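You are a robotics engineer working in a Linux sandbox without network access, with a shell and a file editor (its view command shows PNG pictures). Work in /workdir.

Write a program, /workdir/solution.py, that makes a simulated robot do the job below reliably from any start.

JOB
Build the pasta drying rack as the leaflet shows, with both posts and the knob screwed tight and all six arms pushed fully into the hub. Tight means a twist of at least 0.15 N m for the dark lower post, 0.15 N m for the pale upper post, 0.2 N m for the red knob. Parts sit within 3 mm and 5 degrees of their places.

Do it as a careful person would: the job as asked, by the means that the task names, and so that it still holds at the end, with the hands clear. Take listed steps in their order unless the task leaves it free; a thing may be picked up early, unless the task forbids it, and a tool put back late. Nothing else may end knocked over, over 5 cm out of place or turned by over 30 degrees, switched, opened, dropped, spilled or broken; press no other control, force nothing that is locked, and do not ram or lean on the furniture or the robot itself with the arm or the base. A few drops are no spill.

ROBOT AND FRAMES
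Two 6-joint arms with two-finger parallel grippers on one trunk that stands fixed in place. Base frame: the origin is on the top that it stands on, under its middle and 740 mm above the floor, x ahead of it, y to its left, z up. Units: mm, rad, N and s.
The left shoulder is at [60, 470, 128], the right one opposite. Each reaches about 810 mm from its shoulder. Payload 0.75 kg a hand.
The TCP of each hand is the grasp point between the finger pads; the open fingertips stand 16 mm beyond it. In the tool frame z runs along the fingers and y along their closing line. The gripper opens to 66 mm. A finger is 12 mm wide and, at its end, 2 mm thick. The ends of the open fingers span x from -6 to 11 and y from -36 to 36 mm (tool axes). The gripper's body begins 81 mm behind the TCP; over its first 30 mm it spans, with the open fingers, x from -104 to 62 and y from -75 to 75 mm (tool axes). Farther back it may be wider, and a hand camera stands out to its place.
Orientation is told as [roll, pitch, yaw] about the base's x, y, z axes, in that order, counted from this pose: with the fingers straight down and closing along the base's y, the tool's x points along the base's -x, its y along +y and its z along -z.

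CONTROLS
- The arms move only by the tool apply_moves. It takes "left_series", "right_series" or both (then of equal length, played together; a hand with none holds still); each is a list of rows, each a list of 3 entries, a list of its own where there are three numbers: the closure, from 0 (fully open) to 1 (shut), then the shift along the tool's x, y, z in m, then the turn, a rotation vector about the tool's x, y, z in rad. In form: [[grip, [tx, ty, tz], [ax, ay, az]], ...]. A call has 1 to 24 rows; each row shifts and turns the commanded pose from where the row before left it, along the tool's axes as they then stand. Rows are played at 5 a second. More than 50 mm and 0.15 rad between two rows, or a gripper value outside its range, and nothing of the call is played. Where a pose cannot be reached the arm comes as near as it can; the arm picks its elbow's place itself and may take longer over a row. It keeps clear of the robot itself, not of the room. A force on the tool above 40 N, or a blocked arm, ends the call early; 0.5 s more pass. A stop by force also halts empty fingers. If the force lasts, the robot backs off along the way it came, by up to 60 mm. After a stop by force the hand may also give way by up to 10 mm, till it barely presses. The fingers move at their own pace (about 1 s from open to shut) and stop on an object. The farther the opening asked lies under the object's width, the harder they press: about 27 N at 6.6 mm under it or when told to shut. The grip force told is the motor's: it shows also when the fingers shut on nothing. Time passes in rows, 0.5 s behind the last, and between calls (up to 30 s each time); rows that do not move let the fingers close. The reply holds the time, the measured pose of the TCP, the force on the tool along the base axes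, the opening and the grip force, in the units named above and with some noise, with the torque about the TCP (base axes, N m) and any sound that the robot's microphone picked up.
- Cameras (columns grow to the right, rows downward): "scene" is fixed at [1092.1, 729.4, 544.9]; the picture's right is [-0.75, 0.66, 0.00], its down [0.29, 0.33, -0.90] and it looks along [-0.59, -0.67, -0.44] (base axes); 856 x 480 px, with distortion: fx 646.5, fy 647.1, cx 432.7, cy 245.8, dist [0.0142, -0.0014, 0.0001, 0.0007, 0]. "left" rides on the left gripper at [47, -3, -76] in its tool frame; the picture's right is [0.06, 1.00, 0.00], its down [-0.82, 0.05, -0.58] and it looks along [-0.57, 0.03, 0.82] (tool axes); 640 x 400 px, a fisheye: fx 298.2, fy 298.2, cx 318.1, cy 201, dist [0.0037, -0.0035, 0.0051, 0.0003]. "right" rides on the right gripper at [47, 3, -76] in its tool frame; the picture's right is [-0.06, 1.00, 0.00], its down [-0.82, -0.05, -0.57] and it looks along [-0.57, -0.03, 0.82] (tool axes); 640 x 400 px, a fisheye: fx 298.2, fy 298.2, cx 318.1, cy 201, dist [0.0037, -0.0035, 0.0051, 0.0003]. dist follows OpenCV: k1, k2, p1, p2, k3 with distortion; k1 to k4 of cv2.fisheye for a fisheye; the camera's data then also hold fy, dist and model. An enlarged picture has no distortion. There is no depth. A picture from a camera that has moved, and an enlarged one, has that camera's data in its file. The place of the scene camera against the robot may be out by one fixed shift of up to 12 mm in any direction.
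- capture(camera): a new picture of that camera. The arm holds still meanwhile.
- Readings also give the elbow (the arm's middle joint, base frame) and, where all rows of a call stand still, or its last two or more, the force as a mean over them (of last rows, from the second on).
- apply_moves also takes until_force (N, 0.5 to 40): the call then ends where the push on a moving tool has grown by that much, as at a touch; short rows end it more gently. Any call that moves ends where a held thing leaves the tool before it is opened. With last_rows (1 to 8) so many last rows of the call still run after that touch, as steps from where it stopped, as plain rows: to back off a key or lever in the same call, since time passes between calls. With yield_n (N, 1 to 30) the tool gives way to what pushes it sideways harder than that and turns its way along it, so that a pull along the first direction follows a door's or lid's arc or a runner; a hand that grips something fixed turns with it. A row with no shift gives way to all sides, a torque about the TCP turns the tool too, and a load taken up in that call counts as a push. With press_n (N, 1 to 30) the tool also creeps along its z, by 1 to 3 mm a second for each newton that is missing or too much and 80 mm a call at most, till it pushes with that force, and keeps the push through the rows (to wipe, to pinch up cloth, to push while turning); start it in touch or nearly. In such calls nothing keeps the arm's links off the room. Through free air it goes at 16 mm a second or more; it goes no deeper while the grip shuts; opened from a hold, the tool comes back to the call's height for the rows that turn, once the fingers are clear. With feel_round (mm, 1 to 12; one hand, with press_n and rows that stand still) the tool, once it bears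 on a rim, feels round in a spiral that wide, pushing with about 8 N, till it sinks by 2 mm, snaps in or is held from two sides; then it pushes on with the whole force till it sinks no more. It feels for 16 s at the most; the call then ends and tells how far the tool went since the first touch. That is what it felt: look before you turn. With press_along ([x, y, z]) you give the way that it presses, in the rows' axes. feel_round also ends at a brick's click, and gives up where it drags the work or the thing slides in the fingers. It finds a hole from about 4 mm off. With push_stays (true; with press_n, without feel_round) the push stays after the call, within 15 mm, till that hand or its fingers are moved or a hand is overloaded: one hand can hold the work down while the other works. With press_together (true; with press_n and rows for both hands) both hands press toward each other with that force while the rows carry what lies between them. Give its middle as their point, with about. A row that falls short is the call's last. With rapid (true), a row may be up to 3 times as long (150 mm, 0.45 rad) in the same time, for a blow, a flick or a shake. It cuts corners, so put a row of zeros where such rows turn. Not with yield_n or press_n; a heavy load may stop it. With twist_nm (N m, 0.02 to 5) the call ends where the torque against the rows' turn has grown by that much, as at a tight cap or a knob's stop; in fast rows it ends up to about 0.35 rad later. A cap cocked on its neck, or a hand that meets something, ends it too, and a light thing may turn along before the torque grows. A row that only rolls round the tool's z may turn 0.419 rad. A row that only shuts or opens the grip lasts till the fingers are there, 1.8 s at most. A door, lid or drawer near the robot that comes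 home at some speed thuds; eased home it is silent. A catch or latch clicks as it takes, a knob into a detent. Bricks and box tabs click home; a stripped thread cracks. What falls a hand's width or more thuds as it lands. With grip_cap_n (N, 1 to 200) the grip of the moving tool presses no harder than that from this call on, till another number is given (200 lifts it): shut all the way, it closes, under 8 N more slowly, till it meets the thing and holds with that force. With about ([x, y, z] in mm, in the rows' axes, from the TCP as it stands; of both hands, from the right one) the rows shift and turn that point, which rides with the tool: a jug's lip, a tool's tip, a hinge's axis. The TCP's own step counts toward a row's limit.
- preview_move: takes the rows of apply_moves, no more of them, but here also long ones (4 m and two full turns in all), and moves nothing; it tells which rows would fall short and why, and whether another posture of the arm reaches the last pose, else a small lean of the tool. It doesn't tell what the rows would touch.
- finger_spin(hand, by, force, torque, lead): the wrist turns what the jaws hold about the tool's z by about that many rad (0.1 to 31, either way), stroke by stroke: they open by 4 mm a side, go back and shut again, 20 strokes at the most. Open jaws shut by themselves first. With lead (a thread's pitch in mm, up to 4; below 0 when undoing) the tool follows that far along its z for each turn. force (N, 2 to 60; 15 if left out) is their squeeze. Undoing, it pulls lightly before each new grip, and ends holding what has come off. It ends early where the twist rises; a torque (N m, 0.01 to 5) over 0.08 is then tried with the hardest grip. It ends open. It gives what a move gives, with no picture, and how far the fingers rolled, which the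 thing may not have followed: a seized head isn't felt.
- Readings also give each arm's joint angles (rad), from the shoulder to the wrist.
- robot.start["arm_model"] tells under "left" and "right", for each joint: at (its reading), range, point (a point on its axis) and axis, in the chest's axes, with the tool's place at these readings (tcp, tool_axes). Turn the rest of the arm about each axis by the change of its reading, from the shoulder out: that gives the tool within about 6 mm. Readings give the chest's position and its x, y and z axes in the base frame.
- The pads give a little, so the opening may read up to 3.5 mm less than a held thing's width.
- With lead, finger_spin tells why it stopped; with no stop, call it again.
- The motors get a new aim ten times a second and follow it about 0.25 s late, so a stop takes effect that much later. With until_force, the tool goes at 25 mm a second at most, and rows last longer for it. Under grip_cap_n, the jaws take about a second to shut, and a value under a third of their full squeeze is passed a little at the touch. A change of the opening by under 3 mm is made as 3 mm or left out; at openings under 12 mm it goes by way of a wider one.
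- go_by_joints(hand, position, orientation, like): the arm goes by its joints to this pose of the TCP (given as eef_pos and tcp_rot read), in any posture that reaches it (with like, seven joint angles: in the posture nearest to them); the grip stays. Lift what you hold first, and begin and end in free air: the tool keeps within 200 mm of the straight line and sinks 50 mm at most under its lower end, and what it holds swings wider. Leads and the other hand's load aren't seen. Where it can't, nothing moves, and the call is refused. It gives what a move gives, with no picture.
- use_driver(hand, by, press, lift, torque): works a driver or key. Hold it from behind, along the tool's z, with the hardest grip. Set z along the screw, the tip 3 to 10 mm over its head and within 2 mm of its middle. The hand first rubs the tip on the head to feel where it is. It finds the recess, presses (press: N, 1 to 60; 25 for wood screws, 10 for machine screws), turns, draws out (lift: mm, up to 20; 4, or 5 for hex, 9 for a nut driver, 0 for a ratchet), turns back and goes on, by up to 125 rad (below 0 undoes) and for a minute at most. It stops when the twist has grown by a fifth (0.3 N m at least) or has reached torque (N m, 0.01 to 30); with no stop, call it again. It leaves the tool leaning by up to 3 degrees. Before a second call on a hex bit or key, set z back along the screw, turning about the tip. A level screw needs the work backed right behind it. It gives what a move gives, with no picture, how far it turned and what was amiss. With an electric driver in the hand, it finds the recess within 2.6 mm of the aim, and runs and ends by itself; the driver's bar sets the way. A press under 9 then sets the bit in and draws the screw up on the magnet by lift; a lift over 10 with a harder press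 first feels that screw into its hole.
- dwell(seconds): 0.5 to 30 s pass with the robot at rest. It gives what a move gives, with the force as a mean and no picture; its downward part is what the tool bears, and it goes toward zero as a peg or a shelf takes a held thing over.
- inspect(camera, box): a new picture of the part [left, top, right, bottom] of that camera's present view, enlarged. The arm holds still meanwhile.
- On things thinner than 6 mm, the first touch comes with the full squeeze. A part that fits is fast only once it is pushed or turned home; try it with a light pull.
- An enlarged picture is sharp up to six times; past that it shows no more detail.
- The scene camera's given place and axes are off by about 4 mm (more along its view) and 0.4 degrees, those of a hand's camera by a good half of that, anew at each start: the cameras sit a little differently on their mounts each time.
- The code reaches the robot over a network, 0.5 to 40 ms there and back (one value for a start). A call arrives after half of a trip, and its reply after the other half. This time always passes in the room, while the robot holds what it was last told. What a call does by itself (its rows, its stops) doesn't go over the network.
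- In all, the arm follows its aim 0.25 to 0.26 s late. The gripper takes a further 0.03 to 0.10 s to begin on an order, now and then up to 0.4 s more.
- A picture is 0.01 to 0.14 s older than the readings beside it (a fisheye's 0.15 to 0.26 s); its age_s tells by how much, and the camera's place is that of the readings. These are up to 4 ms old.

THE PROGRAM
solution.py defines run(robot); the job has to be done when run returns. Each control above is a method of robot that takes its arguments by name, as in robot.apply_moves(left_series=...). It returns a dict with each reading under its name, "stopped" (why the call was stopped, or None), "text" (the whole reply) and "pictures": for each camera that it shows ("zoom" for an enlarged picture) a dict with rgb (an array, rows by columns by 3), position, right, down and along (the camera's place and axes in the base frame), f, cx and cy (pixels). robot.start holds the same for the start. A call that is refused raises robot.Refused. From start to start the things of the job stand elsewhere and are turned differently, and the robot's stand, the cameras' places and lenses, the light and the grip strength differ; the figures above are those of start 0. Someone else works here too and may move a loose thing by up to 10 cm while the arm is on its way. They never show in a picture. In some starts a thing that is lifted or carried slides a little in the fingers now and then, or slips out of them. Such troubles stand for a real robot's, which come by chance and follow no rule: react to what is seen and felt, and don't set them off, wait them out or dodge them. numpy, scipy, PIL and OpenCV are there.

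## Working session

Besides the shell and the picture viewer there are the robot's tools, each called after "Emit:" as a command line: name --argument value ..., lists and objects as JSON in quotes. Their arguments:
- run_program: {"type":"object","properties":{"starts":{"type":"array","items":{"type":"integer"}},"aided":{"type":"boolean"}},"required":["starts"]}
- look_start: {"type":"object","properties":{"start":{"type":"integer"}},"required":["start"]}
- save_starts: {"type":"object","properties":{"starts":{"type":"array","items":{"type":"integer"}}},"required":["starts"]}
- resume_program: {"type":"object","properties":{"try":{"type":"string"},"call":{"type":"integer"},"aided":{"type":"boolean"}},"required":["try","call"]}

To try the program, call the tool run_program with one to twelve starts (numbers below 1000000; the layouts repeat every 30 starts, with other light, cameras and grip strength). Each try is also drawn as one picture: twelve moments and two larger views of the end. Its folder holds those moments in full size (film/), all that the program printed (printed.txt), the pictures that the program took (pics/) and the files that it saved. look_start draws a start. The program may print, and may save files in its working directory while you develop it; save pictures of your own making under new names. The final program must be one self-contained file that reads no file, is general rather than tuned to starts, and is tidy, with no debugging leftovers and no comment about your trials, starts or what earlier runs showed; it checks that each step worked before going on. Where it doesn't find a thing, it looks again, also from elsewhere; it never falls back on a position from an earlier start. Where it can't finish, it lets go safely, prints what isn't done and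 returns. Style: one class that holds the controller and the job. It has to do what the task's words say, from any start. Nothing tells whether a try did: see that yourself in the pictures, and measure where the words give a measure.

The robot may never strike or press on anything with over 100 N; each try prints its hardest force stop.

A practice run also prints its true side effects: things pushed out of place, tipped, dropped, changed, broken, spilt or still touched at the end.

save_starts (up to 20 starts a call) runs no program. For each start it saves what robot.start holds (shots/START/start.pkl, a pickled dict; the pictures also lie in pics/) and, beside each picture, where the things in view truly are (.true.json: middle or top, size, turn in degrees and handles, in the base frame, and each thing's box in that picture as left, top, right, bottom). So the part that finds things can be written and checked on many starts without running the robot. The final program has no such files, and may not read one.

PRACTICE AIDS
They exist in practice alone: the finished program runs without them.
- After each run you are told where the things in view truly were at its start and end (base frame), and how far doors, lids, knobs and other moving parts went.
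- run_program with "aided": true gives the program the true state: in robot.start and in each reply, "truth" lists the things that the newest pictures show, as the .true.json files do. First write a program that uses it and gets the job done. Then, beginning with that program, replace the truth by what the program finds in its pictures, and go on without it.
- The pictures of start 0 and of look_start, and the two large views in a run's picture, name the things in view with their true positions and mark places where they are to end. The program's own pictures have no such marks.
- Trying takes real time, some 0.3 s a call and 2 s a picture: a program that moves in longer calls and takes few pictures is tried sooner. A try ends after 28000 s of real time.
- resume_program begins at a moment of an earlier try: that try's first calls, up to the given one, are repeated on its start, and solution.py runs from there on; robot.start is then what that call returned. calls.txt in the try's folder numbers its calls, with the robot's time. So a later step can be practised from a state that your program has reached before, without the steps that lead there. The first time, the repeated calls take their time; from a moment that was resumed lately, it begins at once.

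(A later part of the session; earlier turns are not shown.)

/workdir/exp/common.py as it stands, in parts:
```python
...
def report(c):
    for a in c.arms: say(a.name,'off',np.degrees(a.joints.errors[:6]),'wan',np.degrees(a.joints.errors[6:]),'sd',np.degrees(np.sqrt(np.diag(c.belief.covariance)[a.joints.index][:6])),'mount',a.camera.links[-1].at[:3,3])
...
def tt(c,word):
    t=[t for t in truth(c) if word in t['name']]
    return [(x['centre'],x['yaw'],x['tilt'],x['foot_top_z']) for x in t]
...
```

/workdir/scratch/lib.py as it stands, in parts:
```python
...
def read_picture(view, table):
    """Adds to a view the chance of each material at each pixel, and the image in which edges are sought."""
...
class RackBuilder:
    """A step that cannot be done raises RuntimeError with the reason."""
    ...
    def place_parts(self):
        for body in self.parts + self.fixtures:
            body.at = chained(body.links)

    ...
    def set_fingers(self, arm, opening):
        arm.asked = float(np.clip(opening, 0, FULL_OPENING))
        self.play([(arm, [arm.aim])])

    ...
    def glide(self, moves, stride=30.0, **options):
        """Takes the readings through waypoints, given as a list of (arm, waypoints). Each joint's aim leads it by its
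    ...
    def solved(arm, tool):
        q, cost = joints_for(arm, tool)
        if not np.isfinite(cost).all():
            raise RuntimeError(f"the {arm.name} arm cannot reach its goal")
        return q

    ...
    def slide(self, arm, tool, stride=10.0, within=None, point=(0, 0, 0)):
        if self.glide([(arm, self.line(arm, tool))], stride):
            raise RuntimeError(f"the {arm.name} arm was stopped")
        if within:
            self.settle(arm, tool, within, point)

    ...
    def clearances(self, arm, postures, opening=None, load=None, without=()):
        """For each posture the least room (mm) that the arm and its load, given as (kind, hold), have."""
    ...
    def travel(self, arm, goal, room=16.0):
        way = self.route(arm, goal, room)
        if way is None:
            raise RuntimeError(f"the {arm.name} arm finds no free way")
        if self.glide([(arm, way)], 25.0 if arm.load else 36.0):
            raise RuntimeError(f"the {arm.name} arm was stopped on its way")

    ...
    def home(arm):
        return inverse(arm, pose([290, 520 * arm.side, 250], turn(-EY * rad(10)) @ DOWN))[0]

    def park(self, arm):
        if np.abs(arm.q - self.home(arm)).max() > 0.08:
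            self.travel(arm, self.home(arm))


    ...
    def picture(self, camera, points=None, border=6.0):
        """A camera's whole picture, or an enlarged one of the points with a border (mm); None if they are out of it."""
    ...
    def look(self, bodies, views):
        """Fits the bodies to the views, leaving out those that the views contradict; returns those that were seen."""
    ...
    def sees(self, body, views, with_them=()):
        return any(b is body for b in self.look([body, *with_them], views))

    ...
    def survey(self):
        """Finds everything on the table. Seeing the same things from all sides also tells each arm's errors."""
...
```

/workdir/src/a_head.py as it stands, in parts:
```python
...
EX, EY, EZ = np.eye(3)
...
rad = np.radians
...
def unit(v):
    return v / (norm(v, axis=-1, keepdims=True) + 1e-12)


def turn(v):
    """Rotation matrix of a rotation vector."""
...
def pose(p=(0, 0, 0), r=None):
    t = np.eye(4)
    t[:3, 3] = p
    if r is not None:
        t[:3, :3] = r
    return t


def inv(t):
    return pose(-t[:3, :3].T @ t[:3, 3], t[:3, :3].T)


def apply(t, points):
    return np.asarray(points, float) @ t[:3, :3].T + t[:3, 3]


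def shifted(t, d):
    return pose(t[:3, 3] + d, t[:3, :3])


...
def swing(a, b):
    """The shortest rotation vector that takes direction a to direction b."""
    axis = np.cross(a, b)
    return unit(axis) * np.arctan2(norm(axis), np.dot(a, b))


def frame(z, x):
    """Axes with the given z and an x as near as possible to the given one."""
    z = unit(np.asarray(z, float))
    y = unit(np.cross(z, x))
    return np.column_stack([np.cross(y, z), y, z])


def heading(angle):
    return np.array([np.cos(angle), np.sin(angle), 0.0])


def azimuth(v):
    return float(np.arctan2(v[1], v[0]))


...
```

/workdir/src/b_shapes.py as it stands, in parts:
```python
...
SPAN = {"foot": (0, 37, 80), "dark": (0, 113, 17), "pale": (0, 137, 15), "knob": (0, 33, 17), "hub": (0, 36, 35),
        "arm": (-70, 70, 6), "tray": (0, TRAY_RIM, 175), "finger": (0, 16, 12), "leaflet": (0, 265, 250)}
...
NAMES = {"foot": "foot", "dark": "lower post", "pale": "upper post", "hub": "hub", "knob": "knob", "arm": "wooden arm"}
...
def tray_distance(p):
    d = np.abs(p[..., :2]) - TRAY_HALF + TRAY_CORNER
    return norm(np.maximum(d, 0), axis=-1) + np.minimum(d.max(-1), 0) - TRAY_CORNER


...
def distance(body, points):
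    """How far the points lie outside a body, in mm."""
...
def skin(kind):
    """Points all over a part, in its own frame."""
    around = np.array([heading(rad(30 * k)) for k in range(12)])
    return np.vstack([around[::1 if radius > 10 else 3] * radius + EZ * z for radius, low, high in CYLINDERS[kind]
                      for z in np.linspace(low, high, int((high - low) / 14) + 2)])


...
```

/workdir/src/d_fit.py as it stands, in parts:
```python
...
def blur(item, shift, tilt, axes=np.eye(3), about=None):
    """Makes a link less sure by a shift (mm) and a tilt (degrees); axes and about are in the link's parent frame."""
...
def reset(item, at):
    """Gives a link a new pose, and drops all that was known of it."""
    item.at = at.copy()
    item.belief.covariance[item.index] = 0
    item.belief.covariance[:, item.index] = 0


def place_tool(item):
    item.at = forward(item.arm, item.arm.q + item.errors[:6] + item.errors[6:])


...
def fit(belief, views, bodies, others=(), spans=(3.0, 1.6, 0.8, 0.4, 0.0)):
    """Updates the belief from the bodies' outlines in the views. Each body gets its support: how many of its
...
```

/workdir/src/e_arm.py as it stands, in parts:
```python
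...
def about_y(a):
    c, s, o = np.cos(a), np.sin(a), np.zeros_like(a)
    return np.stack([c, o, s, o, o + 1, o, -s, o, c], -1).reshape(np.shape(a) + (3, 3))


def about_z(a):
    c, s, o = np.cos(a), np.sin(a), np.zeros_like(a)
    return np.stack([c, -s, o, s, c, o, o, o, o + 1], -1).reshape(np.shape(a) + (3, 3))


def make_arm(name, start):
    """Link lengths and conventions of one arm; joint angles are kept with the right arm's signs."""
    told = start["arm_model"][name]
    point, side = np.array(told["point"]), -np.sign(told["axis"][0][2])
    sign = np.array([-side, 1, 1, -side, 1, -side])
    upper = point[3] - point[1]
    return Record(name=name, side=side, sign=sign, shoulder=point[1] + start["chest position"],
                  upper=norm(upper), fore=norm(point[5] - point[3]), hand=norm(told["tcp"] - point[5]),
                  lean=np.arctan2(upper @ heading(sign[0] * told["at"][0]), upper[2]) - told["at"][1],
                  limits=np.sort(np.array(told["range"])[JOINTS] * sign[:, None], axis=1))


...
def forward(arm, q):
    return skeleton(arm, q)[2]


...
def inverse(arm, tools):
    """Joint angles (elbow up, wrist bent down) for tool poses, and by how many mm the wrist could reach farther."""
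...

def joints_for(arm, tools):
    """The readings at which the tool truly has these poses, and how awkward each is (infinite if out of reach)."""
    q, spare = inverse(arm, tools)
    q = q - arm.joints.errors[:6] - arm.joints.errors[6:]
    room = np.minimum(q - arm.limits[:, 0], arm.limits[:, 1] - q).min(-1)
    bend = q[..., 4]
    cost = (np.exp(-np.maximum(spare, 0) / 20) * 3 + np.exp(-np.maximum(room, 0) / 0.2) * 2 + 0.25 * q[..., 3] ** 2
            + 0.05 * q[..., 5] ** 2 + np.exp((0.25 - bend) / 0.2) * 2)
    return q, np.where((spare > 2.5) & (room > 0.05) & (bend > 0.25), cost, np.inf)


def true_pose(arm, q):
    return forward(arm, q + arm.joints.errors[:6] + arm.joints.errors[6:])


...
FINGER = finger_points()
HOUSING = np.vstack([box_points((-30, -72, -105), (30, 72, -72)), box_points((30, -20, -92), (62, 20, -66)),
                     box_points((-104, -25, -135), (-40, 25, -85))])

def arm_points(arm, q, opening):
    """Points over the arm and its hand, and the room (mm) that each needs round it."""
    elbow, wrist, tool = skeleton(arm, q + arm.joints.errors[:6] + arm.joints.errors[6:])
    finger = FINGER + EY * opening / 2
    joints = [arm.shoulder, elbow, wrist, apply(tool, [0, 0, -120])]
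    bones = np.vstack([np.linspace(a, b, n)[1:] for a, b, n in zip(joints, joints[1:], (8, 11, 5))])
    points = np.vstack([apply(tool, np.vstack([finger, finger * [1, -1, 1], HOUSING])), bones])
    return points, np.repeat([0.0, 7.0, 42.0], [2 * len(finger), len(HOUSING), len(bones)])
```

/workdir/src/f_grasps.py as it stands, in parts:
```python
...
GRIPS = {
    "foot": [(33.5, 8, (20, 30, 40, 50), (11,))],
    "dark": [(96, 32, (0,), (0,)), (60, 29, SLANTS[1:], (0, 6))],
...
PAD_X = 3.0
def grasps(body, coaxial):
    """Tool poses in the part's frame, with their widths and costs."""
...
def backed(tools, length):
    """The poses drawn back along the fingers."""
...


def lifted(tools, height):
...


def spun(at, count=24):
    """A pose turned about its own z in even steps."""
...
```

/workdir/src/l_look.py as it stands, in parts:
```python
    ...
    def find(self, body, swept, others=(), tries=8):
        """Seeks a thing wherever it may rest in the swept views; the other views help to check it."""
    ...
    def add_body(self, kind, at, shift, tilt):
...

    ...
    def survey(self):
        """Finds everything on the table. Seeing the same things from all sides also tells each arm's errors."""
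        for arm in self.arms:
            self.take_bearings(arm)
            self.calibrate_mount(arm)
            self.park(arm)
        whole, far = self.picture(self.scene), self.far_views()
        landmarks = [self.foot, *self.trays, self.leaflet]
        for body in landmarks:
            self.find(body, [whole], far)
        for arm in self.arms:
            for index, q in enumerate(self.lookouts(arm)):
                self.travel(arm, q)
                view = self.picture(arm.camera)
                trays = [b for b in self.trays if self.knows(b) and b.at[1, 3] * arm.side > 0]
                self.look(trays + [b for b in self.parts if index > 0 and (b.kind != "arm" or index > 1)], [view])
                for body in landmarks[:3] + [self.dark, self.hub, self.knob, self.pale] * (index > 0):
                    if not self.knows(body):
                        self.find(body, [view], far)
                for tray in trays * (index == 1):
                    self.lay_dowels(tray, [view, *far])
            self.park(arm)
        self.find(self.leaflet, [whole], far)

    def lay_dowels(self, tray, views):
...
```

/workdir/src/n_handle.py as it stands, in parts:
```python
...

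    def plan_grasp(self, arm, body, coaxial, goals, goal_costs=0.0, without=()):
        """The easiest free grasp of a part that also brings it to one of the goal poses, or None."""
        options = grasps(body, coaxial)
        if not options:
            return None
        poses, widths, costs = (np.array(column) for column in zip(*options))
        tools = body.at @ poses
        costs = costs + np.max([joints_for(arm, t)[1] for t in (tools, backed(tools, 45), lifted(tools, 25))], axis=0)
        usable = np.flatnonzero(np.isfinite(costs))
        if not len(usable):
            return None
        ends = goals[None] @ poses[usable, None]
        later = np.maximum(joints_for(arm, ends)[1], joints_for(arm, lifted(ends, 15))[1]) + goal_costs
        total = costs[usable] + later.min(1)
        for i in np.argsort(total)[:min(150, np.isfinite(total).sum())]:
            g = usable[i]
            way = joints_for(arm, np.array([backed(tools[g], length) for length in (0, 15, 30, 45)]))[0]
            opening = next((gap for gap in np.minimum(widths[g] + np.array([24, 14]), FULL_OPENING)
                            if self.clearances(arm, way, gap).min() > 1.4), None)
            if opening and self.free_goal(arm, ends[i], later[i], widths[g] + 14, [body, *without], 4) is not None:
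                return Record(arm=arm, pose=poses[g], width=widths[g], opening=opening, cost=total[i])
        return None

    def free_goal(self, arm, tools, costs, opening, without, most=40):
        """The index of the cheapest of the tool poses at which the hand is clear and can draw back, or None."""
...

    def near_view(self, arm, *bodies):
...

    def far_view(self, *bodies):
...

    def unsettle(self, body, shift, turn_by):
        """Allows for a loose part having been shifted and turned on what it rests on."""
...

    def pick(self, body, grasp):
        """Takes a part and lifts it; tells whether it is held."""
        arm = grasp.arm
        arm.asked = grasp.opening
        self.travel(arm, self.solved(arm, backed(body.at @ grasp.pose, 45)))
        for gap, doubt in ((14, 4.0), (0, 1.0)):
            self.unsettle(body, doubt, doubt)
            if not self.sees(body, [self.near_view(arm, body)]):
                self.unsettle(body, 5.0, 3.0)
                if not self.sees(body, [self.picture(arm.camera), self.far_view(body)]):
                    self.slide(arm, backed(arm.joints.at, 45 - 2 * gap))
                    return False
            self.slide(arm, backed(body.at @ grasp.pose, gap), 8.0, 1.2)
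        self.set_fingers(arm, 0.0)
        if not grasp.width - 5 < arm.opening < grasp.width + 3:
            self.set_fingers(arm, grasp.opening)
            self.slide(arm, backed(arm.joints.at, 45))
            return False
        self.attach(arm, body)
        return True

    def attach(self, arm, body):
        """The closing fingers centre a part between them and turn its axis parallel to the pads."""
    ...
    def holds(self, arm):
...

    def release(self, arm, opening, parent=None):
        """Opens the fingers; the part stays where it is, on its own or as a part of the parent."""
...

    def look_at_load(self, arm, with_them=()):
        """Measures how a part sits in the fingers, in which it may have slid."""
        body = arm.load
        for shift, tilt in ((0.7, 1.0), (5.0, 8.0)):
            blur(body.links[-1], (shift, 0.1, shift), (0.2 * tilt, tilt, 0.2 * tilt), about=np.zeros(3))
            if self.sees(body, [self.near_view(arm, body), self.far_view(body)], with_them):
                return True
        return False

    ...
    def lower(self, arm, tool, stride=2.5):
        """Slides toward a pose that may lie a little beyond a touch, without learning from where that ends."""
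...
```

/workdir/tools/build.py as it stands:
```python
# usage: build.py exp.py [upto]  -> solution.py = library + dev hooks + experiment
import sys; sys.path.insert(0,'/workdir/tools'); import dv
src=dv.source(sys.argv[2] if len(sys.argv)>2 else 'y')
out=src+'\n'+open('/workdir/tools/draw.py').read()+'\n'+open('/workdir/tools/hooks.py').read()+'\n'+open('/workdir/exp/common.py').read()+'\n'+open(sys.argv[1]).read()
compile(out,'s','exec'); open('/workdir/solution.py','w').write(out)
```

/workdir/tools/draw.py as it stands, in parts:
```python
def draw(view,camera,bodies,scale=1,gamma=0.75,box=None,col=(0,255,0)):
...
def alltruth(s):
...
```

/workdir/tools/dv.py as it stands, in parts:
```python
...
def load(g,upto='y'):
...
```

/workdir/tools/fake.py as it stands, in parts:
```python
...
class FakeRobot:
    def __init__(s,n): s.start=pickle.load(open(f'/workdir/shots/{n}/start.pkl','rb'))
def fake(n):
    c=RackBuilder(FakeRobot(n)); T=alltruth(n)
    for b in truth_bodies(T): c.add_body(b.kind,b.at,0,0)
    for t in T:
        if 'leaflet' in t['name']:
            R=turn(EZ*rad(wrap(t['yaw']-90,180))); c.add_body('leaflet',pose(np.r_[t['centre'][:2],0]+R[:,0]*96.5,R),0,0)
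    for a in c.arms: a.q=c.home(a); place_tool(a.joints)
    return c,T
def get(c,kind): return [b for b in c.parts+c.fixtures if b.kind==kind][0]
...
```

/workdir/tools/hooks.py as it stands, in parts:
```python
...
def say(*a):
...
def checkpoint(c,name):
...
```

```bash
cd /workdir
python3 - <<'E'
import sys; sys.path.insert(0,'/workdir/tools'); import dv; dv.load(globals()); exec(open('tools/draw.py').read()); exec(open('tools/fake.py').read())
for n in range(20):
    T=alltruth(n); g=lambda w:[(t['centre'],t['yaw'],t['tilt']) for t in T if w in t['name']]
    print(n,'foot',g('foot')[0][0][:2],'leaf',[(c[:2],y) for c,y,_ in g('leaflet')],'pale',g('pale'),'knob',g('knob'))
c,T=fake(0); print(c.left.limits, c.right.limits,c.left.shoulder,c.left.lean)
E
ls runs/014_start0/film runs/014_start0/pics | head -40
```

```text
0 foot [563.0, 69.0] leaf [([218.0, 25.0], 93.0)] pale [([407.0, 370.0, 20.0], -91.0, 89)] knob [([353.0, 332.0, 17.0], -30.0, 0)]
1 foot [526.0, 14.0] leaf [([218.0, 9.0], 84.0)] pale [([461.0, 330.0, 19.0], 100.0, 89)] knob [([361.0, 340.0, 17.0], 3.0, 0)]
2 foot [539.0, 67.0] leaf [([190.0, 112.0], 89.0)] pale [([677.0, 430.0, 15.0], 74.0, 89)] knob [([676.0, 314.0, 17.0], -86.0, 0)]
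3 foot [577.0, 75.0] leaf [([218.0, 62.0], 82.0)] pale [([479.0, 451.0, 20.0], -124.0, 89)] knob [([367.0, 381.0, 17.0], -76.0, 0)]
4 foot [474.0, -37.0] leaf [([239.0, -33.0], 91.0)] pale [([335.0, 314.0, 17.0], 119.0, 87)] knob [([450.0, 347.0, 22.0], 39.0, 0)]
5 foot [557.0, 98.0] leaf [([214.0, 163.0], 95.0)] pale [([680.0, 333.0, 15.0], 76.0, 89)] knob [([386.0, 348.0, 22.0], -131.0, 0)]
6 foot [495.0, -66.0] leaf [([198.0, -113.0], 84.0)] pale [([425.0, 234.0, 20.0], -71.0, 89)] knob [([364.0, 336.0, 17.0], -90.0, 0)]
7 foot [624.0, -35.0] leaf [([198.0, -139.0], 97.0)] pale [([379.0, 346.0, 74.0], 71.0, 0)] knob [([385.0, 236.0, 22.0], -154.0, 0)]
8 foot [462.0, 71.0] leaf [] pale [([427.0, 411.0, 20.0], -94.0, 89)] knob [([420.0, 317.0, 22.0], 107.0, 0)]
9 foot [520.0, -17.0] leaf [] pale [([340.0, 171.0, 15.0], 75.0, 89)] knob [([429.0, 334.0, 22.0], -111.0, 0)]
10 foot [478.0, 89.0] leaf [] pale [([478.0, 322.0, 20.0], 121.0, 89)] knob [([358.0, 407.0, 17.0], 55.0, 0)]
11 foot [567.0, 44.0] leaf [] pale [([354.0, 275.0, 15.0], -93.0, 89)] knob [([679.0, 380.0, 17.0], -15.0, 0)]
12 foot [517.0, 56.0] leaf [([211.0, -63.0], 98.0)] pale [([481.0, 406.0, 20.0], -143.0, 89)] knob [([459.0, 312.0, 22.0], 66.0, 0)]
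13 foot [483.0, 112.0] leaf [([174.0, 121.0], 89.0)] pale [([433.0, 446.0, 74.0], 72.0, 0)] knob [([300.0, 396.0, 17.0], 81.0, 180)]
14 foot [568.0, 54.0] leaf [([228.0, -23.0], 79.0)] pale [([353.0, 449.0, 15.0], 85.0, 89)] knob [([353.0, 339.0, 17.0], -132.0, 0)]
15 foot [396.0, -67.0] leaf [([185.0, -38.0], 93.0)] pale [([408.0, 275.0, 20.0], 7.0, 89)] knob [([301.0, 235.0, 17.0], -145.0, 0)]
16 foot [504.0, 34.0] leaf [([207.0, 17.0], 99.0)] pale [([470.0, 430.0, 74.0], 86.0, 0)] knob [([467.0, 329.0, 22.0], 86.0, 0)]
17 foot [555.0, 107.0] leaf [] pale [([347.0, 371.0, 15.0], 80.0, 89)] knob [([488.0, 346.0, 22.0], 79.0, 0)]
18 foot [492.0, 48.0] leaf [([163.0, 45.0], 88.0)] pale [([395.0, 282.0, 20.0], -107.0, 89)] knob [([630.0, 348.0, 17.0], -70.0, 0)]
19 foot [559.0, 47.0] leaf [([218.0, -32.0], 83.0)] pale [([419.0, 377.0, 20.0], -1.0, 89)] knob [([487.0, 333.0, 22.0], -94.0, 0)]
[[-3.05  3.05]
 [-1.82  1.22]
 [ 0.03  3.11]
 [-3.05  3.05]
 [-1.83  2.2 ]
 [-3.05  3.05]] [[-3.05  3.05]
 [-1.82  1.22]
 [ 0.03  3.11]
 [-3.05  3.05]
 [-1.83  2.2 ]
 [-3.05  3.05]] [ 59.8 470.  128. ] 0.19615563505162428
runs/014_start0/film:
00_0s.png
01_5s.png
02_5s.png
03_7s.png
04_13s.png
05_22s.png
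06_22s.png
07_27s.png
08_33s.png
09_39s.png
10_39s.png
11_42s.png

runs/014_start0/pics:
000_left.json
000_left.png
000_right.json
000_right.png
000_scene.json
000_scene.png
002_zoom.json
002_zoom.png
005_zoom.json
005_zoom.png
008_scene.json
008_scene.png
009_zoom.json
009_zoom.png
010_zoom.json
010_zoom.png
011_zoom.json
011_zoom.png
013_left.json
013_left.png
016_left.json
016_left.png
018_left.json
018_left.png
022_left.json
```

```bash
cd /workdir && python3 - <<'E'
p='src/e_arm.py'; s=open(p).read()
old=s[s.index("\n\ndef joints_for"):s.index("def true_pose")]
new='''
def bones(arm, q, tools):
    """Points along the upper arm (two rows), the forearm and the wrist."""
    waist = about_z(q[..., 0])
    elbow = arm.shoulder + (waist @ about_y(q[..., 1] + arm.lean))[..., 2] * arm.upper
    wrist, palm = (tools[..., :3, 3] - tools[..., :3, 2] * length for length in (arm.hand, 120))
    rows = [(arm.shoulder + waist[..., 1] * side, elbow + waist[..., 1] * side, 7) for side in (-23, 23)]
    rows += [(elbow, wrist, 10), (wrist, palm, 3)]
    return np.stack([a + (b - a) * (k + 1) / count for a, b, count in rows for k in range(count)], -2)


BONE_RADII = np.repeat([22.0, 32.0, 40.0], [14, 10, 3])


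def joints_for(arm, tools):
    """The readings at which the tool truly has these poses, and how awkward each is (infinite if out of reach)."""
    true, spare = inverse(arm, tools)
    q = true - arm.joints.errors[:6] - arm.joints.errors[6:]
    room = np.minimum(q - arm.limits[:, 0], arm.limits[:, 1] - q).min(-1)
    bend = q[..., 4]
    cost = (np.exp(-np.maximum(spare, 0) / 20) * 3 + np.exp(-np.maximum(room, 0) / 0.2) * 2 + 0.25 * q[..., 3] ** 2
            + 0.05 * q[..., 5] ** 2 + np.exp((0.25 - bend) / 0.2) * 2)
    cost = np.where((spare > 2.5) & (room > 0.05) & (bend > 0.25), cost, np.inf)
    near = np.isfinite(cost)
    if arm.leaflet is not None:
        gap = (distance(arm.leaflet, bones(arm, true[near], tools[near])) - BONE_RADII).min(-1)
        cost[near] += np.where(gap > 5, 2 * np.exp(-np.maximum(gap, 0) / 12), np.inf)
    return q, cost


'''
s=s.replace(old,new)
old=s[s.index("def arm_points"):]
new='''def arm_points(arm, q, opening):
    """Points over the arm and its hand, and the room (mm) that each needs round it."""
    q = q + arm.joints.errors[:6] + arm.joints.errors[6:]
    tool, finger = forward(arm, q), FINGER + EY * opening / 2
    points = np.vstack([apply(tool, np.vstack([finger, finger * [1, -1, 1], HOUSING])), bones(arm, q, tool)])
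    return points, np.r_[np.zeros(2 * len(finger)), np.full(len(HOUSING), 7.0), BONE_RADII]
'''
s=s.replace(old,new)
s=s.replace("return Record(name=name, side=side, sign=sign,","return Record(name=name, side=side, sign=sign, leaflet=None,")
open(p,'w').write(s)
p='src/l_look.py'; s=open(p).read()
s=s.replace("""        self.find(self.leaflet, [whole], far)
""","""        if self.find(self.leaflet, [whole], far):
            self.left.leaflet = self.right.leaflet = self.leaflet
""")
open(p,'w').write(s)
p='tools/fake.py'; s=open(p).read()
s=s.replace("    for a in c.arms: a.q=c.home(a); place_tool(a.joints)\n","""    if n in LEAF and not any(b.kind=='leaflet' for b in c.fixtures): c.add_body('leaflet',pose([*LEAF[n][:2],0],turn(EZ*rad(LEAF[n][2]))),0,0)
    for side in (1,-1):
        D=sorted([b for b in c.parts if b.kind=='arm' and b.at[1,3]*side>0],key=lambda b:b.at[0,3])
        if len(D)==3 and not any(b.kind=='tray' and b.at[1,3]*side>0 for b in c.fixtures):
            x=unit((D[2].at-D[0].at)[:3,3]*[1,1,0]); c.add_body('tray',pose(D[1].at[:3,3]*[1,1,0]-46*x,frame(EZ,x)),0,0)
    for k in ('foot','dark','hub','knob','pale','leaflet'):
        for b in c.parts+c.fixtures:
            if b.kind==k: setattr(c,k,b)
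    c.trays=[b for b in c.fixtures if b.kind=='tray']; c.dowels=[b for b in c.parts if b.kind=='arm']
    for a in c.arms: a.q=c.home(a); place_tool(a.joints); a.leaflet=c.leaflet
""")
s=s.replace("def fake(n):","LEAF={}\ndef fake(n):")
open(p,'w').write(s)
E
cat > scratch/l2.py <<'E'
import sys,time,copy; sys.path.insert(0,'/workdir/tools'); import dv; dv.load(globals()); exec(open('tools/draw.py').read()); exec(open('tools/fake.py').read())
for n in (8,9,10,11,17):
    c=RackBuilder(FakeRobot(n)); v=read_picture(c.scene.lens,c.scene.table); v.links=c.scene.links
    f=c.add_body('foot',get(fake(n)[0],'foot').at,0,0); fit(c.belief,[v],[f])
    print(n,c.find(c.leaflet,[v]),c.leaflet.at[:2,3],np.degrees(azimuth(c.leaflet.at[:,0])))
E
python3 scratch/l2.py
```

```text
8 True [299.77  18.27] -1.1604021416127577
9 True [270.66 -72.72] 3.9578714497343452
10 True [289.46 -54.82] 5.738112035286177
11 True [299.54 102.6 ] 5.029128644669971
17 True [309.13  26.25] 2.2892921142990295
```

```bash
cd /workdir && sed -i 's/^LEAF={}/LEAF={8:(300,18,-1),9:(271,-73,4),10:(289,-55,6),11:(300,103,5),17:(309,26,2)}/' tools/fake.py && cat > scratch/l3.py <<'E'
import sys,time,copy; sys.path.insert(0,'/workdir/tools'); import dv; dv.load(globals()); exec(open('tools/draw.py').read()); exec(open('tools/fake.py').read())
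def cone(p,tilt,n=36):
    # tools (n,2,4,4): camera up / camera down
    out=[]
    for a in np.arange(n)*2*np.pi/n:
        z=-np.cos(rad(tilt))*EZ+np.sin(rad(tilt))*heading(a); out.append([pose(p,np.column_stack([np.cross(y,z),y,z])) for y in (heading(a+np.pi/2),heading(a-np.pi/2))])
    return np.array(out)
TIL=(0.1,10,20,30,40,50,60,70); C={t:cone(np.zeros(3),t) for t in TIL}
def least(a,p):
    for t in TIL:
        if np.isfinite(joints_for(a,pose(p)@C[t])[1]).any(): return int(t)
    return 99
def stroke(a,p):
    best=(0,0)
    for t in TIL[:-1]:
        k=np.isfinite(joints_for(a,pose(p)@C[t])[1]).sum(0).max()*10
        if k/(1+t/30)>best[0]/(1+best[1]/30): best=(k,int(t))
    return best
for n in range(20):
    c,T=fake(n); f=c.foot.at[:3,3]; res=[]
    def free(p): return all(distance(b,apply(pose(p),skin('foot'))+EZ*3).min()>12 for b in c.fixtures+[x for x in c.parts if x is not c.foot]) and all(tray_distance(apply(inv(b.at),p))>92 for b in c.trays)
    for x in range(360,640,20):
        for y in range(-140,141,20):
            p=np.array([x,y,0.]);
            if not all(free(p+(f-p)*s) for s in (0,.25,.5,.75)): continue
            m=[least(c.right,p+EZ*100),least(c.right,p+EZ*295),least(c.left,p+EZ*200),least(c.left,p+EZ*290)]
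            d=[min(least(a,p+EZ*227+heading(rad(az))*115) for a in c.arms) for az in (0,30,-30)]
            res.append((max(m+d)+np.mean(m+d),x,y,m,d))
    if not res: print(n,'none'); continue
    _,x,y,m,d=min(res); p=np.array([x,y,0.])
    print(n,f[:2],'stud',[least(a,f+EZ*33) for a in c.arms],'->',x,y,[least(a,p+EZ*33) for a in c.arms],'mount',m,'dow',d,'str',[max(stroke(a,p+EZ*z) for a in c.arms) for z in (115,205,272)],len(res))
E
python3 scratch/l3.py | sed 's/np.int64//g'
```

```text
0 [563.  69.] stud [20, 50] -> 420 -60 [20, 0] mount [0, 20, 30, 40] dow [30, 40, 20] str [((350), 0), ((150), 10), ((130), 30)] 103
1 [526.  14.] stud [20, 30] -> 420 -60 [30, 0] mount [0, 20, 30, 40] dow [30, 40, 20] str [((350), 0), ((150), 10), ((130), 30)] 113
2 [539.  67.] stud [20, 40] -> 380 20 [30, 0] mount [10, 30, 20, 30] dow [30, 20, 30] str [((140), 40), ((130), 30), ((130), 50)] 140
3 [577.  75.] stud [20, 60] -> 400 -40 [30, 0] mount [0, 20, 30, 40] dow [30, 30, 20] str [((350), 0), ((140), 10), ((130), 30)] 127
4 [474. -37.] stud [20, 10] -> 440 -40 [20, 0] mount [0, 30, 30, 40] dow [40, 40, 30] str [((160), 10), ((120), 50), ((130), 40)] 112
5 [557.  98.] stud [70, 60] -> 420 20 [99, 10] mount [10, 40, 40, 40] dow [50, 50, 30] str [((120), 20), ((140), 50), ((120), 50)] 110
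6 [495. -66.] stud [30, 10] -> 400 -40 [10, 10] mount [10, 20, 30, 40] dow [30, 30, 20] str [((140), 30), ((130), 20), ((120), 30)] 111
7 [624. -35.] stud [60, 99] -> 380 40 [0, 99] mount [40, 40, 0, 20] dow [30, 20, 40] str [((340), 0), ((260), 0), ((120), 20)] 154
8 [462.  71.] stud [0, 30] -> 400 40 [0, 10] mount [10, 40, 10, 20] dow [30, 20, 30] str [((350), 0), ((140), 10), ((130), 30)] 123
9 [520. -17.] stud [30, 20] -> 360 20 [0, 20] mount [20, 30, 10, 20] dow [30, 10, 20] str [((340), 0), ((160), 10), ((140), 30)] 145
10 [478.  89.] stud [0, 60] -> 380 20 [0, 20] mount [20, 30, 10, 20] dow [30, 20, 30] str [((340), 0), ((160), 20), ((140), 40)] 150
11 [567.  44.] stud [20, 40] -> 400 60 [10, 20] mount [20, 40, 10, 20] dow [30, 20, 40] str [((350), 0), ((160), 10), ((120), 20)] 124
12 [517.  56.] stud [10, 60] -> 400 -20 [10, 20] mount [10, 30, 20, 30] dow [40, 30, 20] str [((140), 20), ((140), 40), ((140), 60)] 115
13 [483. 112.] stud [10, 40] -> 380 80 [10, 20] mount [20, 40, 0, 10] dow [20, 10, 30] str [((350), 0), ((350), 0), ((130), 10)] 127
14 [568.  54.] stud [20, 50] -> 420 -60 [30, 0] mount [0, 20, 30, 40] dow [30, 40, 20] str [((350), 0), ((150), 10), ((130), 30)] 78
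15 [396. -67.] stud [20, 0] -> 380 -20 [0, 0] mount [0, 20, 20, 30] dow [30, 30, 20] str [((340), 0), ((150), 20), ((140), 40)] 95
16 [504.  34.] stud [10, 30] -> 400 20 [0, 10] mount [10, 30, 10, 30] dow [40, 20, 30] str [((340), 0), ((140), 20), ((130), 40)] 117
17 [555. 107.] stud [10, 60] -> 420 -20 [10, 0] mount [0, 30, 20, 40] dow [40, 30, 30] str [((170), 10), ((140), 30), ((120), 50)] 107
18 [492.  48.] stud [10, 30] -> 360 -20 [0, 0] mount [0, 20, 10, 30] dow [30, 20, 10] str [((340), 0), ((160), 10), ((140), 30)] 132
19 [559.  47.] stud [20, 40] -> 420 -60 [20, 0] mount [0, 20, 30, 40] dow [30, 40, 20] str [((350), 0), ((150), 10), ((130), 30)] 103
```

```bash
cd /workdir && ls runs/013_start15; python3 - <<'E'
p='src/f_grasps.py'; s=open(p).read()
s=s.replace('''"foot": [(33.5, 8, (20, 30, 40, 50), (11,))],''','''"foot": [(33.5, 8, (10, 20, 30, 40, 50, 57, 63), (11,))],''')
s+='''

def cone(tilt, count=36):
    """Tool poses that grip an upright axis at the origin with that tilt: clockwise from above, for both ways up."""
    z = np.array([np.sin(rad(tilt)), 0, -np.cos(rad(tilt))])
    first = [pose(r=np.column_stack([np.cross(y, z), y, z])) @ pose([-PAD_X * (tilt > 0), 0, -3]) for y in (EY, -EY)]
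    return np.array([[pose(r=turn(-EZ * 2 * np.pi * k / count)) @ tool for k in range(count)] for tool in first])


TILTS = np.array([0, 8, 16, 24, 32, 40, 48, 56])
CONES = np.array([cone(tilt) for tilt in TILTS])
# On the finished rack: the height of each part's underside, and of the stud's tip that it goes onto.
SEATS = {"dark": (24.0, 37.0), "pale": (124.0, 137.0), "hub": (214.0, 261.0), "knob": (250.0, 261.0)}
# Where a part is gripped for screwing it: height on it and width.
COLLARS = {"dark": (96.0, 32.0), "pale": (89.0, 30.0), "knob": (23.0, 34.0)}
PITCH, THREAD_LENGTH = 1.25, 5.7


def ease_at(arm, points):
    """How awkward the handiest grip of an upright axis is at each of the points."""
    tools = np.array([pose(p) for p in points])[:, None, None, None] @ CONES[:, :, ::2]
    return (joints_for(arm, tools)[1].min((2, 3)) + (TILTS / 32) ** 2).min(1)
'''
open(p,'w').write(s)
E
cat > src/p_rack.py <<'E'

    # ------------------------------------------------------------ the place of the rack

    def site_cost(self, site):
        """How awkward the work on a rack at this site would be."""
        costs = [ease_at(arm, site + np.outer(heights, EZ)) for arm, heights in ((self.left, (200, 290)), (self.right, (100, 300)))]
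        spokes = [ease_at(arm, [site + EZ * 227 + heading(rad(a) * arm.side) * 115 for a in (10, 60)]) for arm in self.arms]
        return np.minimum(np.r_[costs, spokes], 25).sum() + 6 * np.exp(-self.foot_room(site) / 15)

    def foot_room(self, site):
        """The gap between a foot at this site and the nearest thing that is not part of the rack."""
        gaps = [tray_distance(apply(inv(b.at), site)) if b.kind == "tray" else distance(b, site + EZ * 12)
                for b in self.parts + self.fixtures if not any(b is own for own in self.rack)]
        return min(gaps + [700 - site[0]]) - SPAN["foot"][2]

    def best_sites(self):
        """Sites to which the foot has a free straight way, the best first, with what is gained by going there."""
        here = self.foot.at[:3, 3]
        room = min(self.foot_room(here) - 1, 10)
        sites = [site for site in np.mgrid[350:540:20, -120:121:20, 0:1].reshape(3, -1).T + EZ * here[2]
                 if min(self.foot_room(here + (site - here) * s) for s in np.linspace(0.1, 1, 10)) > room]
        now = self.site_cost(here)
        return sorted(((now - self.site_cost(site), site) for site in sites), key=lambda pair: -pair[0])

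    def place_foot(self):
        """Draws the foot by its stud to where both hands can work on the rack."""
        for _ in range(5):
            self.locate(self.foot)
            choices = [(gain, site) for gain, site in self.best_sites() if gain > 1.5]
            plans = (self.plan_drag(site) for _, site in choices[:8] + choices[8::6])
            plan = next((plan for plan in plans if plan is not None), None)
            if plan is None:
                return
            self.drag(*plan)

    def plan_drag(self, site):
        way = site - self.foot.at[:3, 3]
        options = [(arm, tool, cost) for arm in self.arms for tool, _, cost in grasps(self.foot, None)]
        totals = [cost + joints_for(arm, np.array([backed(self.foot.at @ tool, 45)] + [
            shifted(self.foot.at @ tool, way * s) for s in np.linspace(0, 1, 6)]))[1].max() for arm, tool, cost in options]
        for i in np.argsort(totals)[:min(40, np.isfinite(totals).sum())]:
            arm, tool = options[i][0], self.foot.at @ options[i][1]
            ends = [backed(end, length) for end in (tool, shifted(tool, way)) for length in (0, 20, 45)]
            path = [shifted(tool, way * s) for s in np.linspace(0, 1, 8)]
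            if (self.clearances(arm, joints_for(arm, np.array(ends[:3]))[0], 30).min() > 1.0
                    and self.clearances(arm, joints_for(arm, np.array(path + ends[3:]))[0], 30, without=self.rack).min() > 3):
                return Record(arm=arm, pose=options[i][1], width=8, opening=30), site
        return None

    def drag(self, grasp, site):
        arm, foot = grasp.arm, self.foot
        if self.grip(foot, grasp):
            start, way = arm.joints.at, site - foot.at[:3, 3]
            self.lower(arm, shifted(start, way), 8.0)
            moved = (arm.joints.at - start)[:3, 3] * [1, 1, 0]
            self.set_fingers(arm, grasp.opening)
            reset(foot.links[0], shifted(foot.at, moved))
            blur(foot.links[0], (6, 6, 0.5), (0.15, 0.15, 0))
            self.place_parts()
            self.slide(arm, backed(lifted(arm.joints.at, 3), 40))
            self.sees(foot, [self.near_view(arm, foot), self.far_view(foot)])
        self.park(arm)

    # ------------------------------------------------------------ stacking and screwing

    def look_at_rack(self, arm, shift=1.5, with_them=()):
        """Measures the rack's upper end anew, together with what is held over it."""
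        stack = [b for b in self.rack if b.kind != "arm"][-3:]
        for doubt in (shift, 4 * shift + 5):
            blur(self.foot.links[0], (doubt, doubt, 0.05), (0.03, 0.03, 0))
            top = apply(stack[-1].at, [0, 0, SPAN[stack[-1].kind][1]])
            window = top + np.array([[x, y, z] for x in (-22, 22) for y in (-22, 22) for z in (-60, 35)])
            seen = self.look([*stack, *with_them], [self.picture(arm.camera, window), self.picture(self.scene, window)])
            if any(b is own for b in seen for own in stack):
                return seen
        return []

    def height_over_seat(self, body):
        return (inv(self.foot.at) @ body.at)[2, 3] - SEATS[body.kind][0]

    def set_on_stud(self, arm):
        """Lowers the load onto the rack's stud and lets go of it there; tells whether that was done."""
        body = arm.load
        seat, tip = SEATS[body.kind]
        rest = seat + THREAD_LENGTH * (body.kind != "hub")
        hold = body.links[-1]
        goals = spun(self.foot.at, 48)
        tools = lifted(goals, rest) @ inv(hold.at)
        costs = np.maximum(joints_for(arm, tools)[1], joints_for(arm, lifted(tools, tip + 16 - rest))[1])
        best = self.free_goal(arm, tools, costs, arm.opening + 14, [body])
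        if best is None:
            return False
        axes = (inv(self.foot.at) @ goals[best])[:3, :3]

        def tool_at(height):
            return self.foot.at @ pose(EZ * height, axes) @ inv(hold.at)

        self.travel(arm, self.solved(arm, tool_at(tip + 16)))
        for _ in range(4):
            for height in (tip + 5, tip + 3):
                if not self.holds(arm) or not self.look_at_load(arm, self.rack):
                    return False
                self.slide(arm, tool_at(height), 5.0, 0.7, hold.at[:3, 3])
            say('hover', (inv(self.foot.at) @ body.at)[:3, 3], np.degrees(body.at[:2, 2]))
            self.lower(arm, tool_at(rest - 3))
            if not self.look_at_load(arm, self.rack):
                return False
            say('down', (inv(self.foot.at) @ body.at)[:3, 3], np.degrees(body.at[:2, 2]), arm.force)
            if self.height_over_seat(body) < rest - seat + 2.5:
                break
            self.slide(arm, lifted(arm.joints.at, tip + 8 - seat - self.height_over_seat(body)), 4.0)
        else:
            return False
        self.release(arm, arm.opening + 20, self.foot)
        reset(hold, pose(EZ * rest, turn(swing(hold.at[:3, 2], EZ)) @ hold.at[:3, :3]))
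        blur(hold, (0.3, 0.3, 1.5), (0.4, 0.4, 3 * (body.kind == "hub")))
        self.rack.append(body)
        self.place_parts()
        self.slide(arm, backed(arm.joints.at, 25), 8.0)
        return True

    def plan_stroke(self, body):
        """The arm and the tool poses, from the part's collar, of the best clockwise stroke."""
        height, width = COLLARS[body.kind]
        collar, options = pose(apply(body.at, EZ * height)), []
        for arm in self.arms:
            q, costs = joints_for(arm, collar @ CONES)
            for t, up in np.ndindex(costs.shape[:2]):
                usable = costs[t, up] < 5.5
                if usable.sum() > 4:
                    usable[usable] = self.clearances(arm, q[t, up, usable], width + 24, without=[body]) > 5
                joined = usable & np.roll(usable, 1) & (np.abs(q[t, up] - np.roll(q[t, up], 1, 0)).max(1) < 0.5)
                for first in np.flatnonzero(usable & ~joined):
                    steps = (first + np.arange(36)) % 36
                    steps = steps[:1 + np.argmin(np.r_[joined[steps[1:]], False])]
                    options.append(((len(steps) - 1) / (1 + TILTS[t] / 40), arm, CONES[t, up, steps]))
        worth, arm, tools = max(options, key=lambda option: option[0], default=(0, None, None))
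        if worth < 2:
            raise RuntimeError(f"no hand can turn the {NAMES[body.kind]}")
        return arm, tools

    def screw_tight(self, body):
        """Turns a part, stroke by stroke, till it is down on its seat, and then on till the fingers or the foot slip."""
        height, width = COLLARS[body.kind]
        arm, stroke = self.plan_stroke(body)
        say('stroke', arm.name, len(stroke), np.degrees(np.arccos(-stroke[0][2, 2])))
        self.park(arm.other)

        def tools():
            return pose(apply(body.at, EZ * height)) @ stroke

        arm.asked = width + 24
        self.travel(arm, self.solved(arm, backed(tools()[0], 40)))
        self.slide(arm, backed(tools()[0], 12))
        sweep_angle, beyond = 10.0 * (len(stroke) - 1), 0.0
        for count in range(int(4000 / sweep_angle)):
            blur(body.links[-1], (0.1, 0.1, 0.4), (0.1, 0.1, 0))
            self.look_at_rack(arm)
            gap = self.height_over_seat(body)
            say('gap', gap, self.foot.at[:3, 3], body.links[-1].at[:2, 3], np.degrees(body.links[-1].at[:2, 2]))
            if beyond > 330:
                break
            beyond = beyond + sweep_angle if gap < 0.5 else 0.0
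            self.slide(arm, tools()[0], 6.0, 1.2)
            self.set_fingers(arm, 0.0)
            lead = arm.lead
            self.glide([(arm, list(self.solved(arm, tools()[1:])))], 12.0)
            arm.lead = lead
            say('  end', arm.joints.at[:3, 3] - tools()[-1][:3, 3], 'T', arm.torque, 'F', arm.force, arm.opening)
            self.set_fingers(arm, width + 24)
            self.glide([(arm, list(self.solved(arm, tools()[::-1])))], 20.0)
        else:
            raise RuntimeError(f"the {NAMES[body.kind]} does not go down its thread")
        self.slide(arm, backed(arm.joints.at, 40))

    def locate(self, body):
        self.unsettle(body, 3.0, 3.0)
        self.sees(body, [self.far_view(body)])

    def fetch(self, body, goals):
        plans = [self.plan_grasp(arm, body, None, goals) for arm in self.arms]
        grasp = min((plan for plan in plans if plan), key=lambda plan: plan.cost)
        say('grasp', grasp.arm.name, grasp.cost, grasp.opening, np.degrees(np.arccos(-grasp.pose[2, 2])))
        self.park(grasp.arm.other)
        if not self.grip(body, grasp):
            raise RuntimeError('no grip')
        self.attach(grasp.arm, body)
        self.slide(grasp.arm, lifted(grasp.arm.joints.at, 25), 5.0)
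        self.look_at_load(grasp.arm)
        return grasp.arm
E
python3 - <<'E'
p='/workdir/src/n_handle.py'; s=open(p).read()
s=s.replace('''    def pick(self, body, grasp):
        """Takes a part and lifts it; tells whether it is held."""''','''    def grip(self, body, grasp):
        """Closes the fingers on a part; tells whether they hold it."""''')
s=s.replace('''        self.attach(arm, body)
        return True

    def attach''','''        return True

    def attach''')
s=s.replace('''        for shift, tilt in ((0.7, 1.0), (5.0, 8.0)):
            blur(body.links[-1], (shift, 0.1, shift), (0.2 * tilt, tilt, 0.2 * tilt), about=np.zeros(3))
''','''        for shift, tilt in ((0.7, 1.0), (5.0, 8.0)):
            blur(body.links[-1], (shift, 0.1, shift), (0.2 * tilt, tilt, 0.2 * tilt), about=np.zeros(3))
            if with_them:
                blur(self.foot.links[0], (shift, shift, 0.05), (0.03, 0.03, 0))
''')
s=s.replace("def plan_grasp(self, arm, body, coaxial, goals, goal_costs=0.0, without=()):","def plan_grasp(self, arm, body, coaxial, goals, goal_costs=0.0, without=(), rise=15):")
open(p,'w').write(s)
E
cat > scratch/l4.py <<'E'
import sys,time,copy; sys.path.insert(0,'/workdir/tools'); import dv; dv.load(globals()); exec(open('tools/draw.py').read()); exec(open('tools/fake.py').read())
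for n in map(int,sys.argv[1:]):
    c,T=fake(n); c.rack=[c.foot]; t=time.time(); S=c.best_sites(); t1=time.time()-t; out=[]
    for k in range(3):
        S=[s for s in c.best_sites() if s[0]>1.5]; p=None
        for i,(g,site) in enumerate(S[:8]+S[8::6]):
            p=c.plan_drag(site)
            if p: break
        if not p: break
        out.append((i,round(g,1),site[:2].tolist(),p[0].arm.name,round(np.degrees(np.arccos(-p[0].pose[2,2])))))
        c.foot.links[0].at=pose(site); c.place_parts()
    print(n,'%.0fs %.0fs'%(t1,time.time()-t),out,'left',len(S),'cost %.1f'%c.site_cost(c.foot.at[:3,3]),'room %.0f'%c.foot_room(c.foot.at[:3,3]))
E
(python3 scratch/l4.py 0 1 2 3 4 5 6 7 8 9 > scratch/o1.txt 2>&1 &); python3 scratch/l4.py 10 11 12 13 14 15 16 17 18 19 > scratch/o2.txt 2>&1; sleep 15; cat scratch/o1.txt scratch/o2.txt | sed 's/np.float64//g'
```

```text
calls.txt
film
film.png
log.pkl
log.txt
look_0082.jpg
look_0096.jpg
look_0108.jpg
look_0115.jpg
look_0152.jpg
pics
printed.txt
solution.py
state_end.pkl
state_stroke0.pkl
state_stroke1.pkl
state_stroke2.pkl
state_stroke3.pkl
0 1s 3s [(0, (57.5), [430.0, 0.0], 'left', 30)] left 0 cost 15.6 room 22
1 1s 2s [(0, (32.3), [430.0, 0.0], 'left', 30)] left 0 cost 15.5 room 23
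2 1s 3s [(0, (55.5), [390.0, 20.0], 'left', 30)] left 0 cost 13.6 room 14
3 1s 4s [(0, (80.3), [410.0, -20.0], 'left', 30)] left 0 cost 14.9 room 14
4 1s 5s [(0, (2.9), [450.0, 0.0], 'right', 30)] left 0 cost 17.8 room 23
5 1s 5s [(2, (56.2), [430.0, 100.0], 'left', 57), (0, (1.6), [430.0, 60.0], 'right', 40)] left 0 cost 22.2 room 19
6 1s 3s [(0, (28.5), [410.0, -20.0], 'right', 30)] left 0 cost 15.5 room 14
7 1s 4s [(0, (171.4), [390.0, -20.0], 'left', 63)] left 0 cost 16.6 room 18
8 1s 3s [(0, (7.9), [410.0, 0.0], 'left', 20)] left 0 cost 13.9 room 19
9 1s 3s [(0, (34.8), [390.0, 0.0], 'right', 30)] left 0 cost 11.9 room 31
10 1s 4s [(0, (33.6), [390.0, 20.0], 'left', 20)] left 0 cost 13.0 room 17
11 1s 3s [(0, (77.3), [410.0, 20.0], 'left', 30)] left 0 cost 15.2 room 12
12 1s 4s [(0, (53.3), [410.0, 0.0], 'left', 30)] left 0 cost 14.4 room 18
13 1s 4s [(0, (50.1), [390.0, 20.0], 'left', 30)] left 0 cost 12.7 room 28
14 1s 3s [(0, (75.6), [430.0, -20.0], 'left', 30)] left 0 cost 17.3 room 11
15 1s 2s [] left 0 cost 14.4 room 21
16 1s 3s [(0, (29.1), [410.0, 20.0], 'left', 30)] left 0 cost 14.8 room 14
17 1s 3s [(0, (58.4), [430.0, 0.0], 'left', 20)] left 0 cost 15.1 room 27
18 1s 4s [(0, (31.6), [370.0, 0.0], 'left', 20)] left 0 cost 10.8 room 20
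19 1s 3s [(0, (57.8), [430.0, -20.0], 'left', 30)] left 0 cost 15.9 room 21
```

```bash
cd /workdir && cat > exp/e12.py <<'E'
OVERLAY=True
def main(robot):
    c=RackBuilder(robot); c.survey(); report(c); say([(b.kind,b.at[:3,3].round().tolist()) for b in c.parts+c.fixtures]); checkpoint(c,'survey')
    c.rack=[c.foot]; c.place_foot(); say(c.foot.at[:3,3],tt(c,'foot')); checkpoint(c,'foot')
    for b in (c.dark,):
        c.locate(b); a=c.fetch(b,spun(lifted(c.foot.at,SEATS[b.kind][0]+6))); say(c.set_on_stud(a)); checkpoint(c,b.kind+'_set')
        c.screw_tight(b); say(tt(c,b.kind),tt(c,'foot')); checkpoint(c,b.kind)
E
python3 tools/build.py exp/e12.py
```

```text
(no output)
```

Emit:
run_program --starts '[0]' --aided true

```text
start 0: the program ran to its end; ended at 157 s after 89 calls; force stops 0; side effects: none; picture: runs/015_start0/film.png
truly, at the start (base frame, mm): marble foot middle [563.0, 69.0, 19.0], turned -149.0 degrees; six-sided hub middle [469.0, -221.0, 23.0], turned 98.0 degrees; wooden arm middle [521.0, 338.0, 23.0], turned 90.0 degrees; wooden arm middle [556.0, -254.0, 23.0], turned 98.0 degrees; wooden arm middle [571.0, 338.0, 23.0], turned 90.0 degrees; wooden arm middle [605.0, -247.0, 23.0], turned 98.0 degrees; wooden arm middle [621.0, 338.0, 23.0], turned 90.0 degrees; wooden arm middle [655.0, -240.0, 23.0], turned 98.0 degrees; dark lower post middle [478.0, -321.0, 62.0], turned 98.0 degrees; pale upper post middle [407.0, 370.0, 20.0], turned -91.0 degrees; red knob middle [353.0, 332.0, 17.0], turned -30.0 degrees; pasta drying rack leaflet middle [218.0, 25.0, 133.0], turned 93.0 degrees; blue parts tray middle [524.0, 338.0, 12.0], turned 90.0 degrees
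truly, at the end (base frame, mm): marble foot middle [447.0, 4.0, 19.0], turned -148.0 degrees; six-sided hub middle [469.0, -222.0, 23.0], turned 98.0 degrees; wooden arm middle [521.0, 338.0, 23.0], turned 90.0 degrees; wooden arm middle [555.0, -255.0, 23.0], turned 98.0 degrees; wooden arm middle [571.0, 338.0, 23.0], turned 90.0 degrees; wooden arm middle [605.0, -248.0, 23.0], turned 98.0 degrees; wooden arm middle [621.0, 338.0, 23.0], turned 90.0 degrees; wooden arm middle [654.0, -241.0, 23.0], turned 98.0 degrees; dark lower post middle [447.0, 4.0, 86.0], turned -127.0 degrees; pale upper post middle [407.0, 370.0, 20.0], turned -91.0 degrees; red knob middle [353.0, 332.0, 17.0], turned -30.0 degrees; pasta drying rack leaflet middle [218.0, 25.0, 133.0], turned 93.0 degrees; blue parts tray middle [559.0, -254.0, 12.0], turned 98.0 degrees; blue parts tray middle [524.0, 338.0, 12.0], turned 90.0 degrees
1663, in screw_tight
    self.travel(arm, self.solved(arm, backed(tools()[0], 40)))
    ~~~~~~~~~~~^^^^^^^^^^^^^^^^^^^^^^^^^^^^^^^^^^^^^^^^^^^^^^^
  File "solution.py", line 1217, in travel
    raise RuntimeError(f"the {arm.name} arm finds no free way")
RuntimeError: the right arm finds no free way
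```

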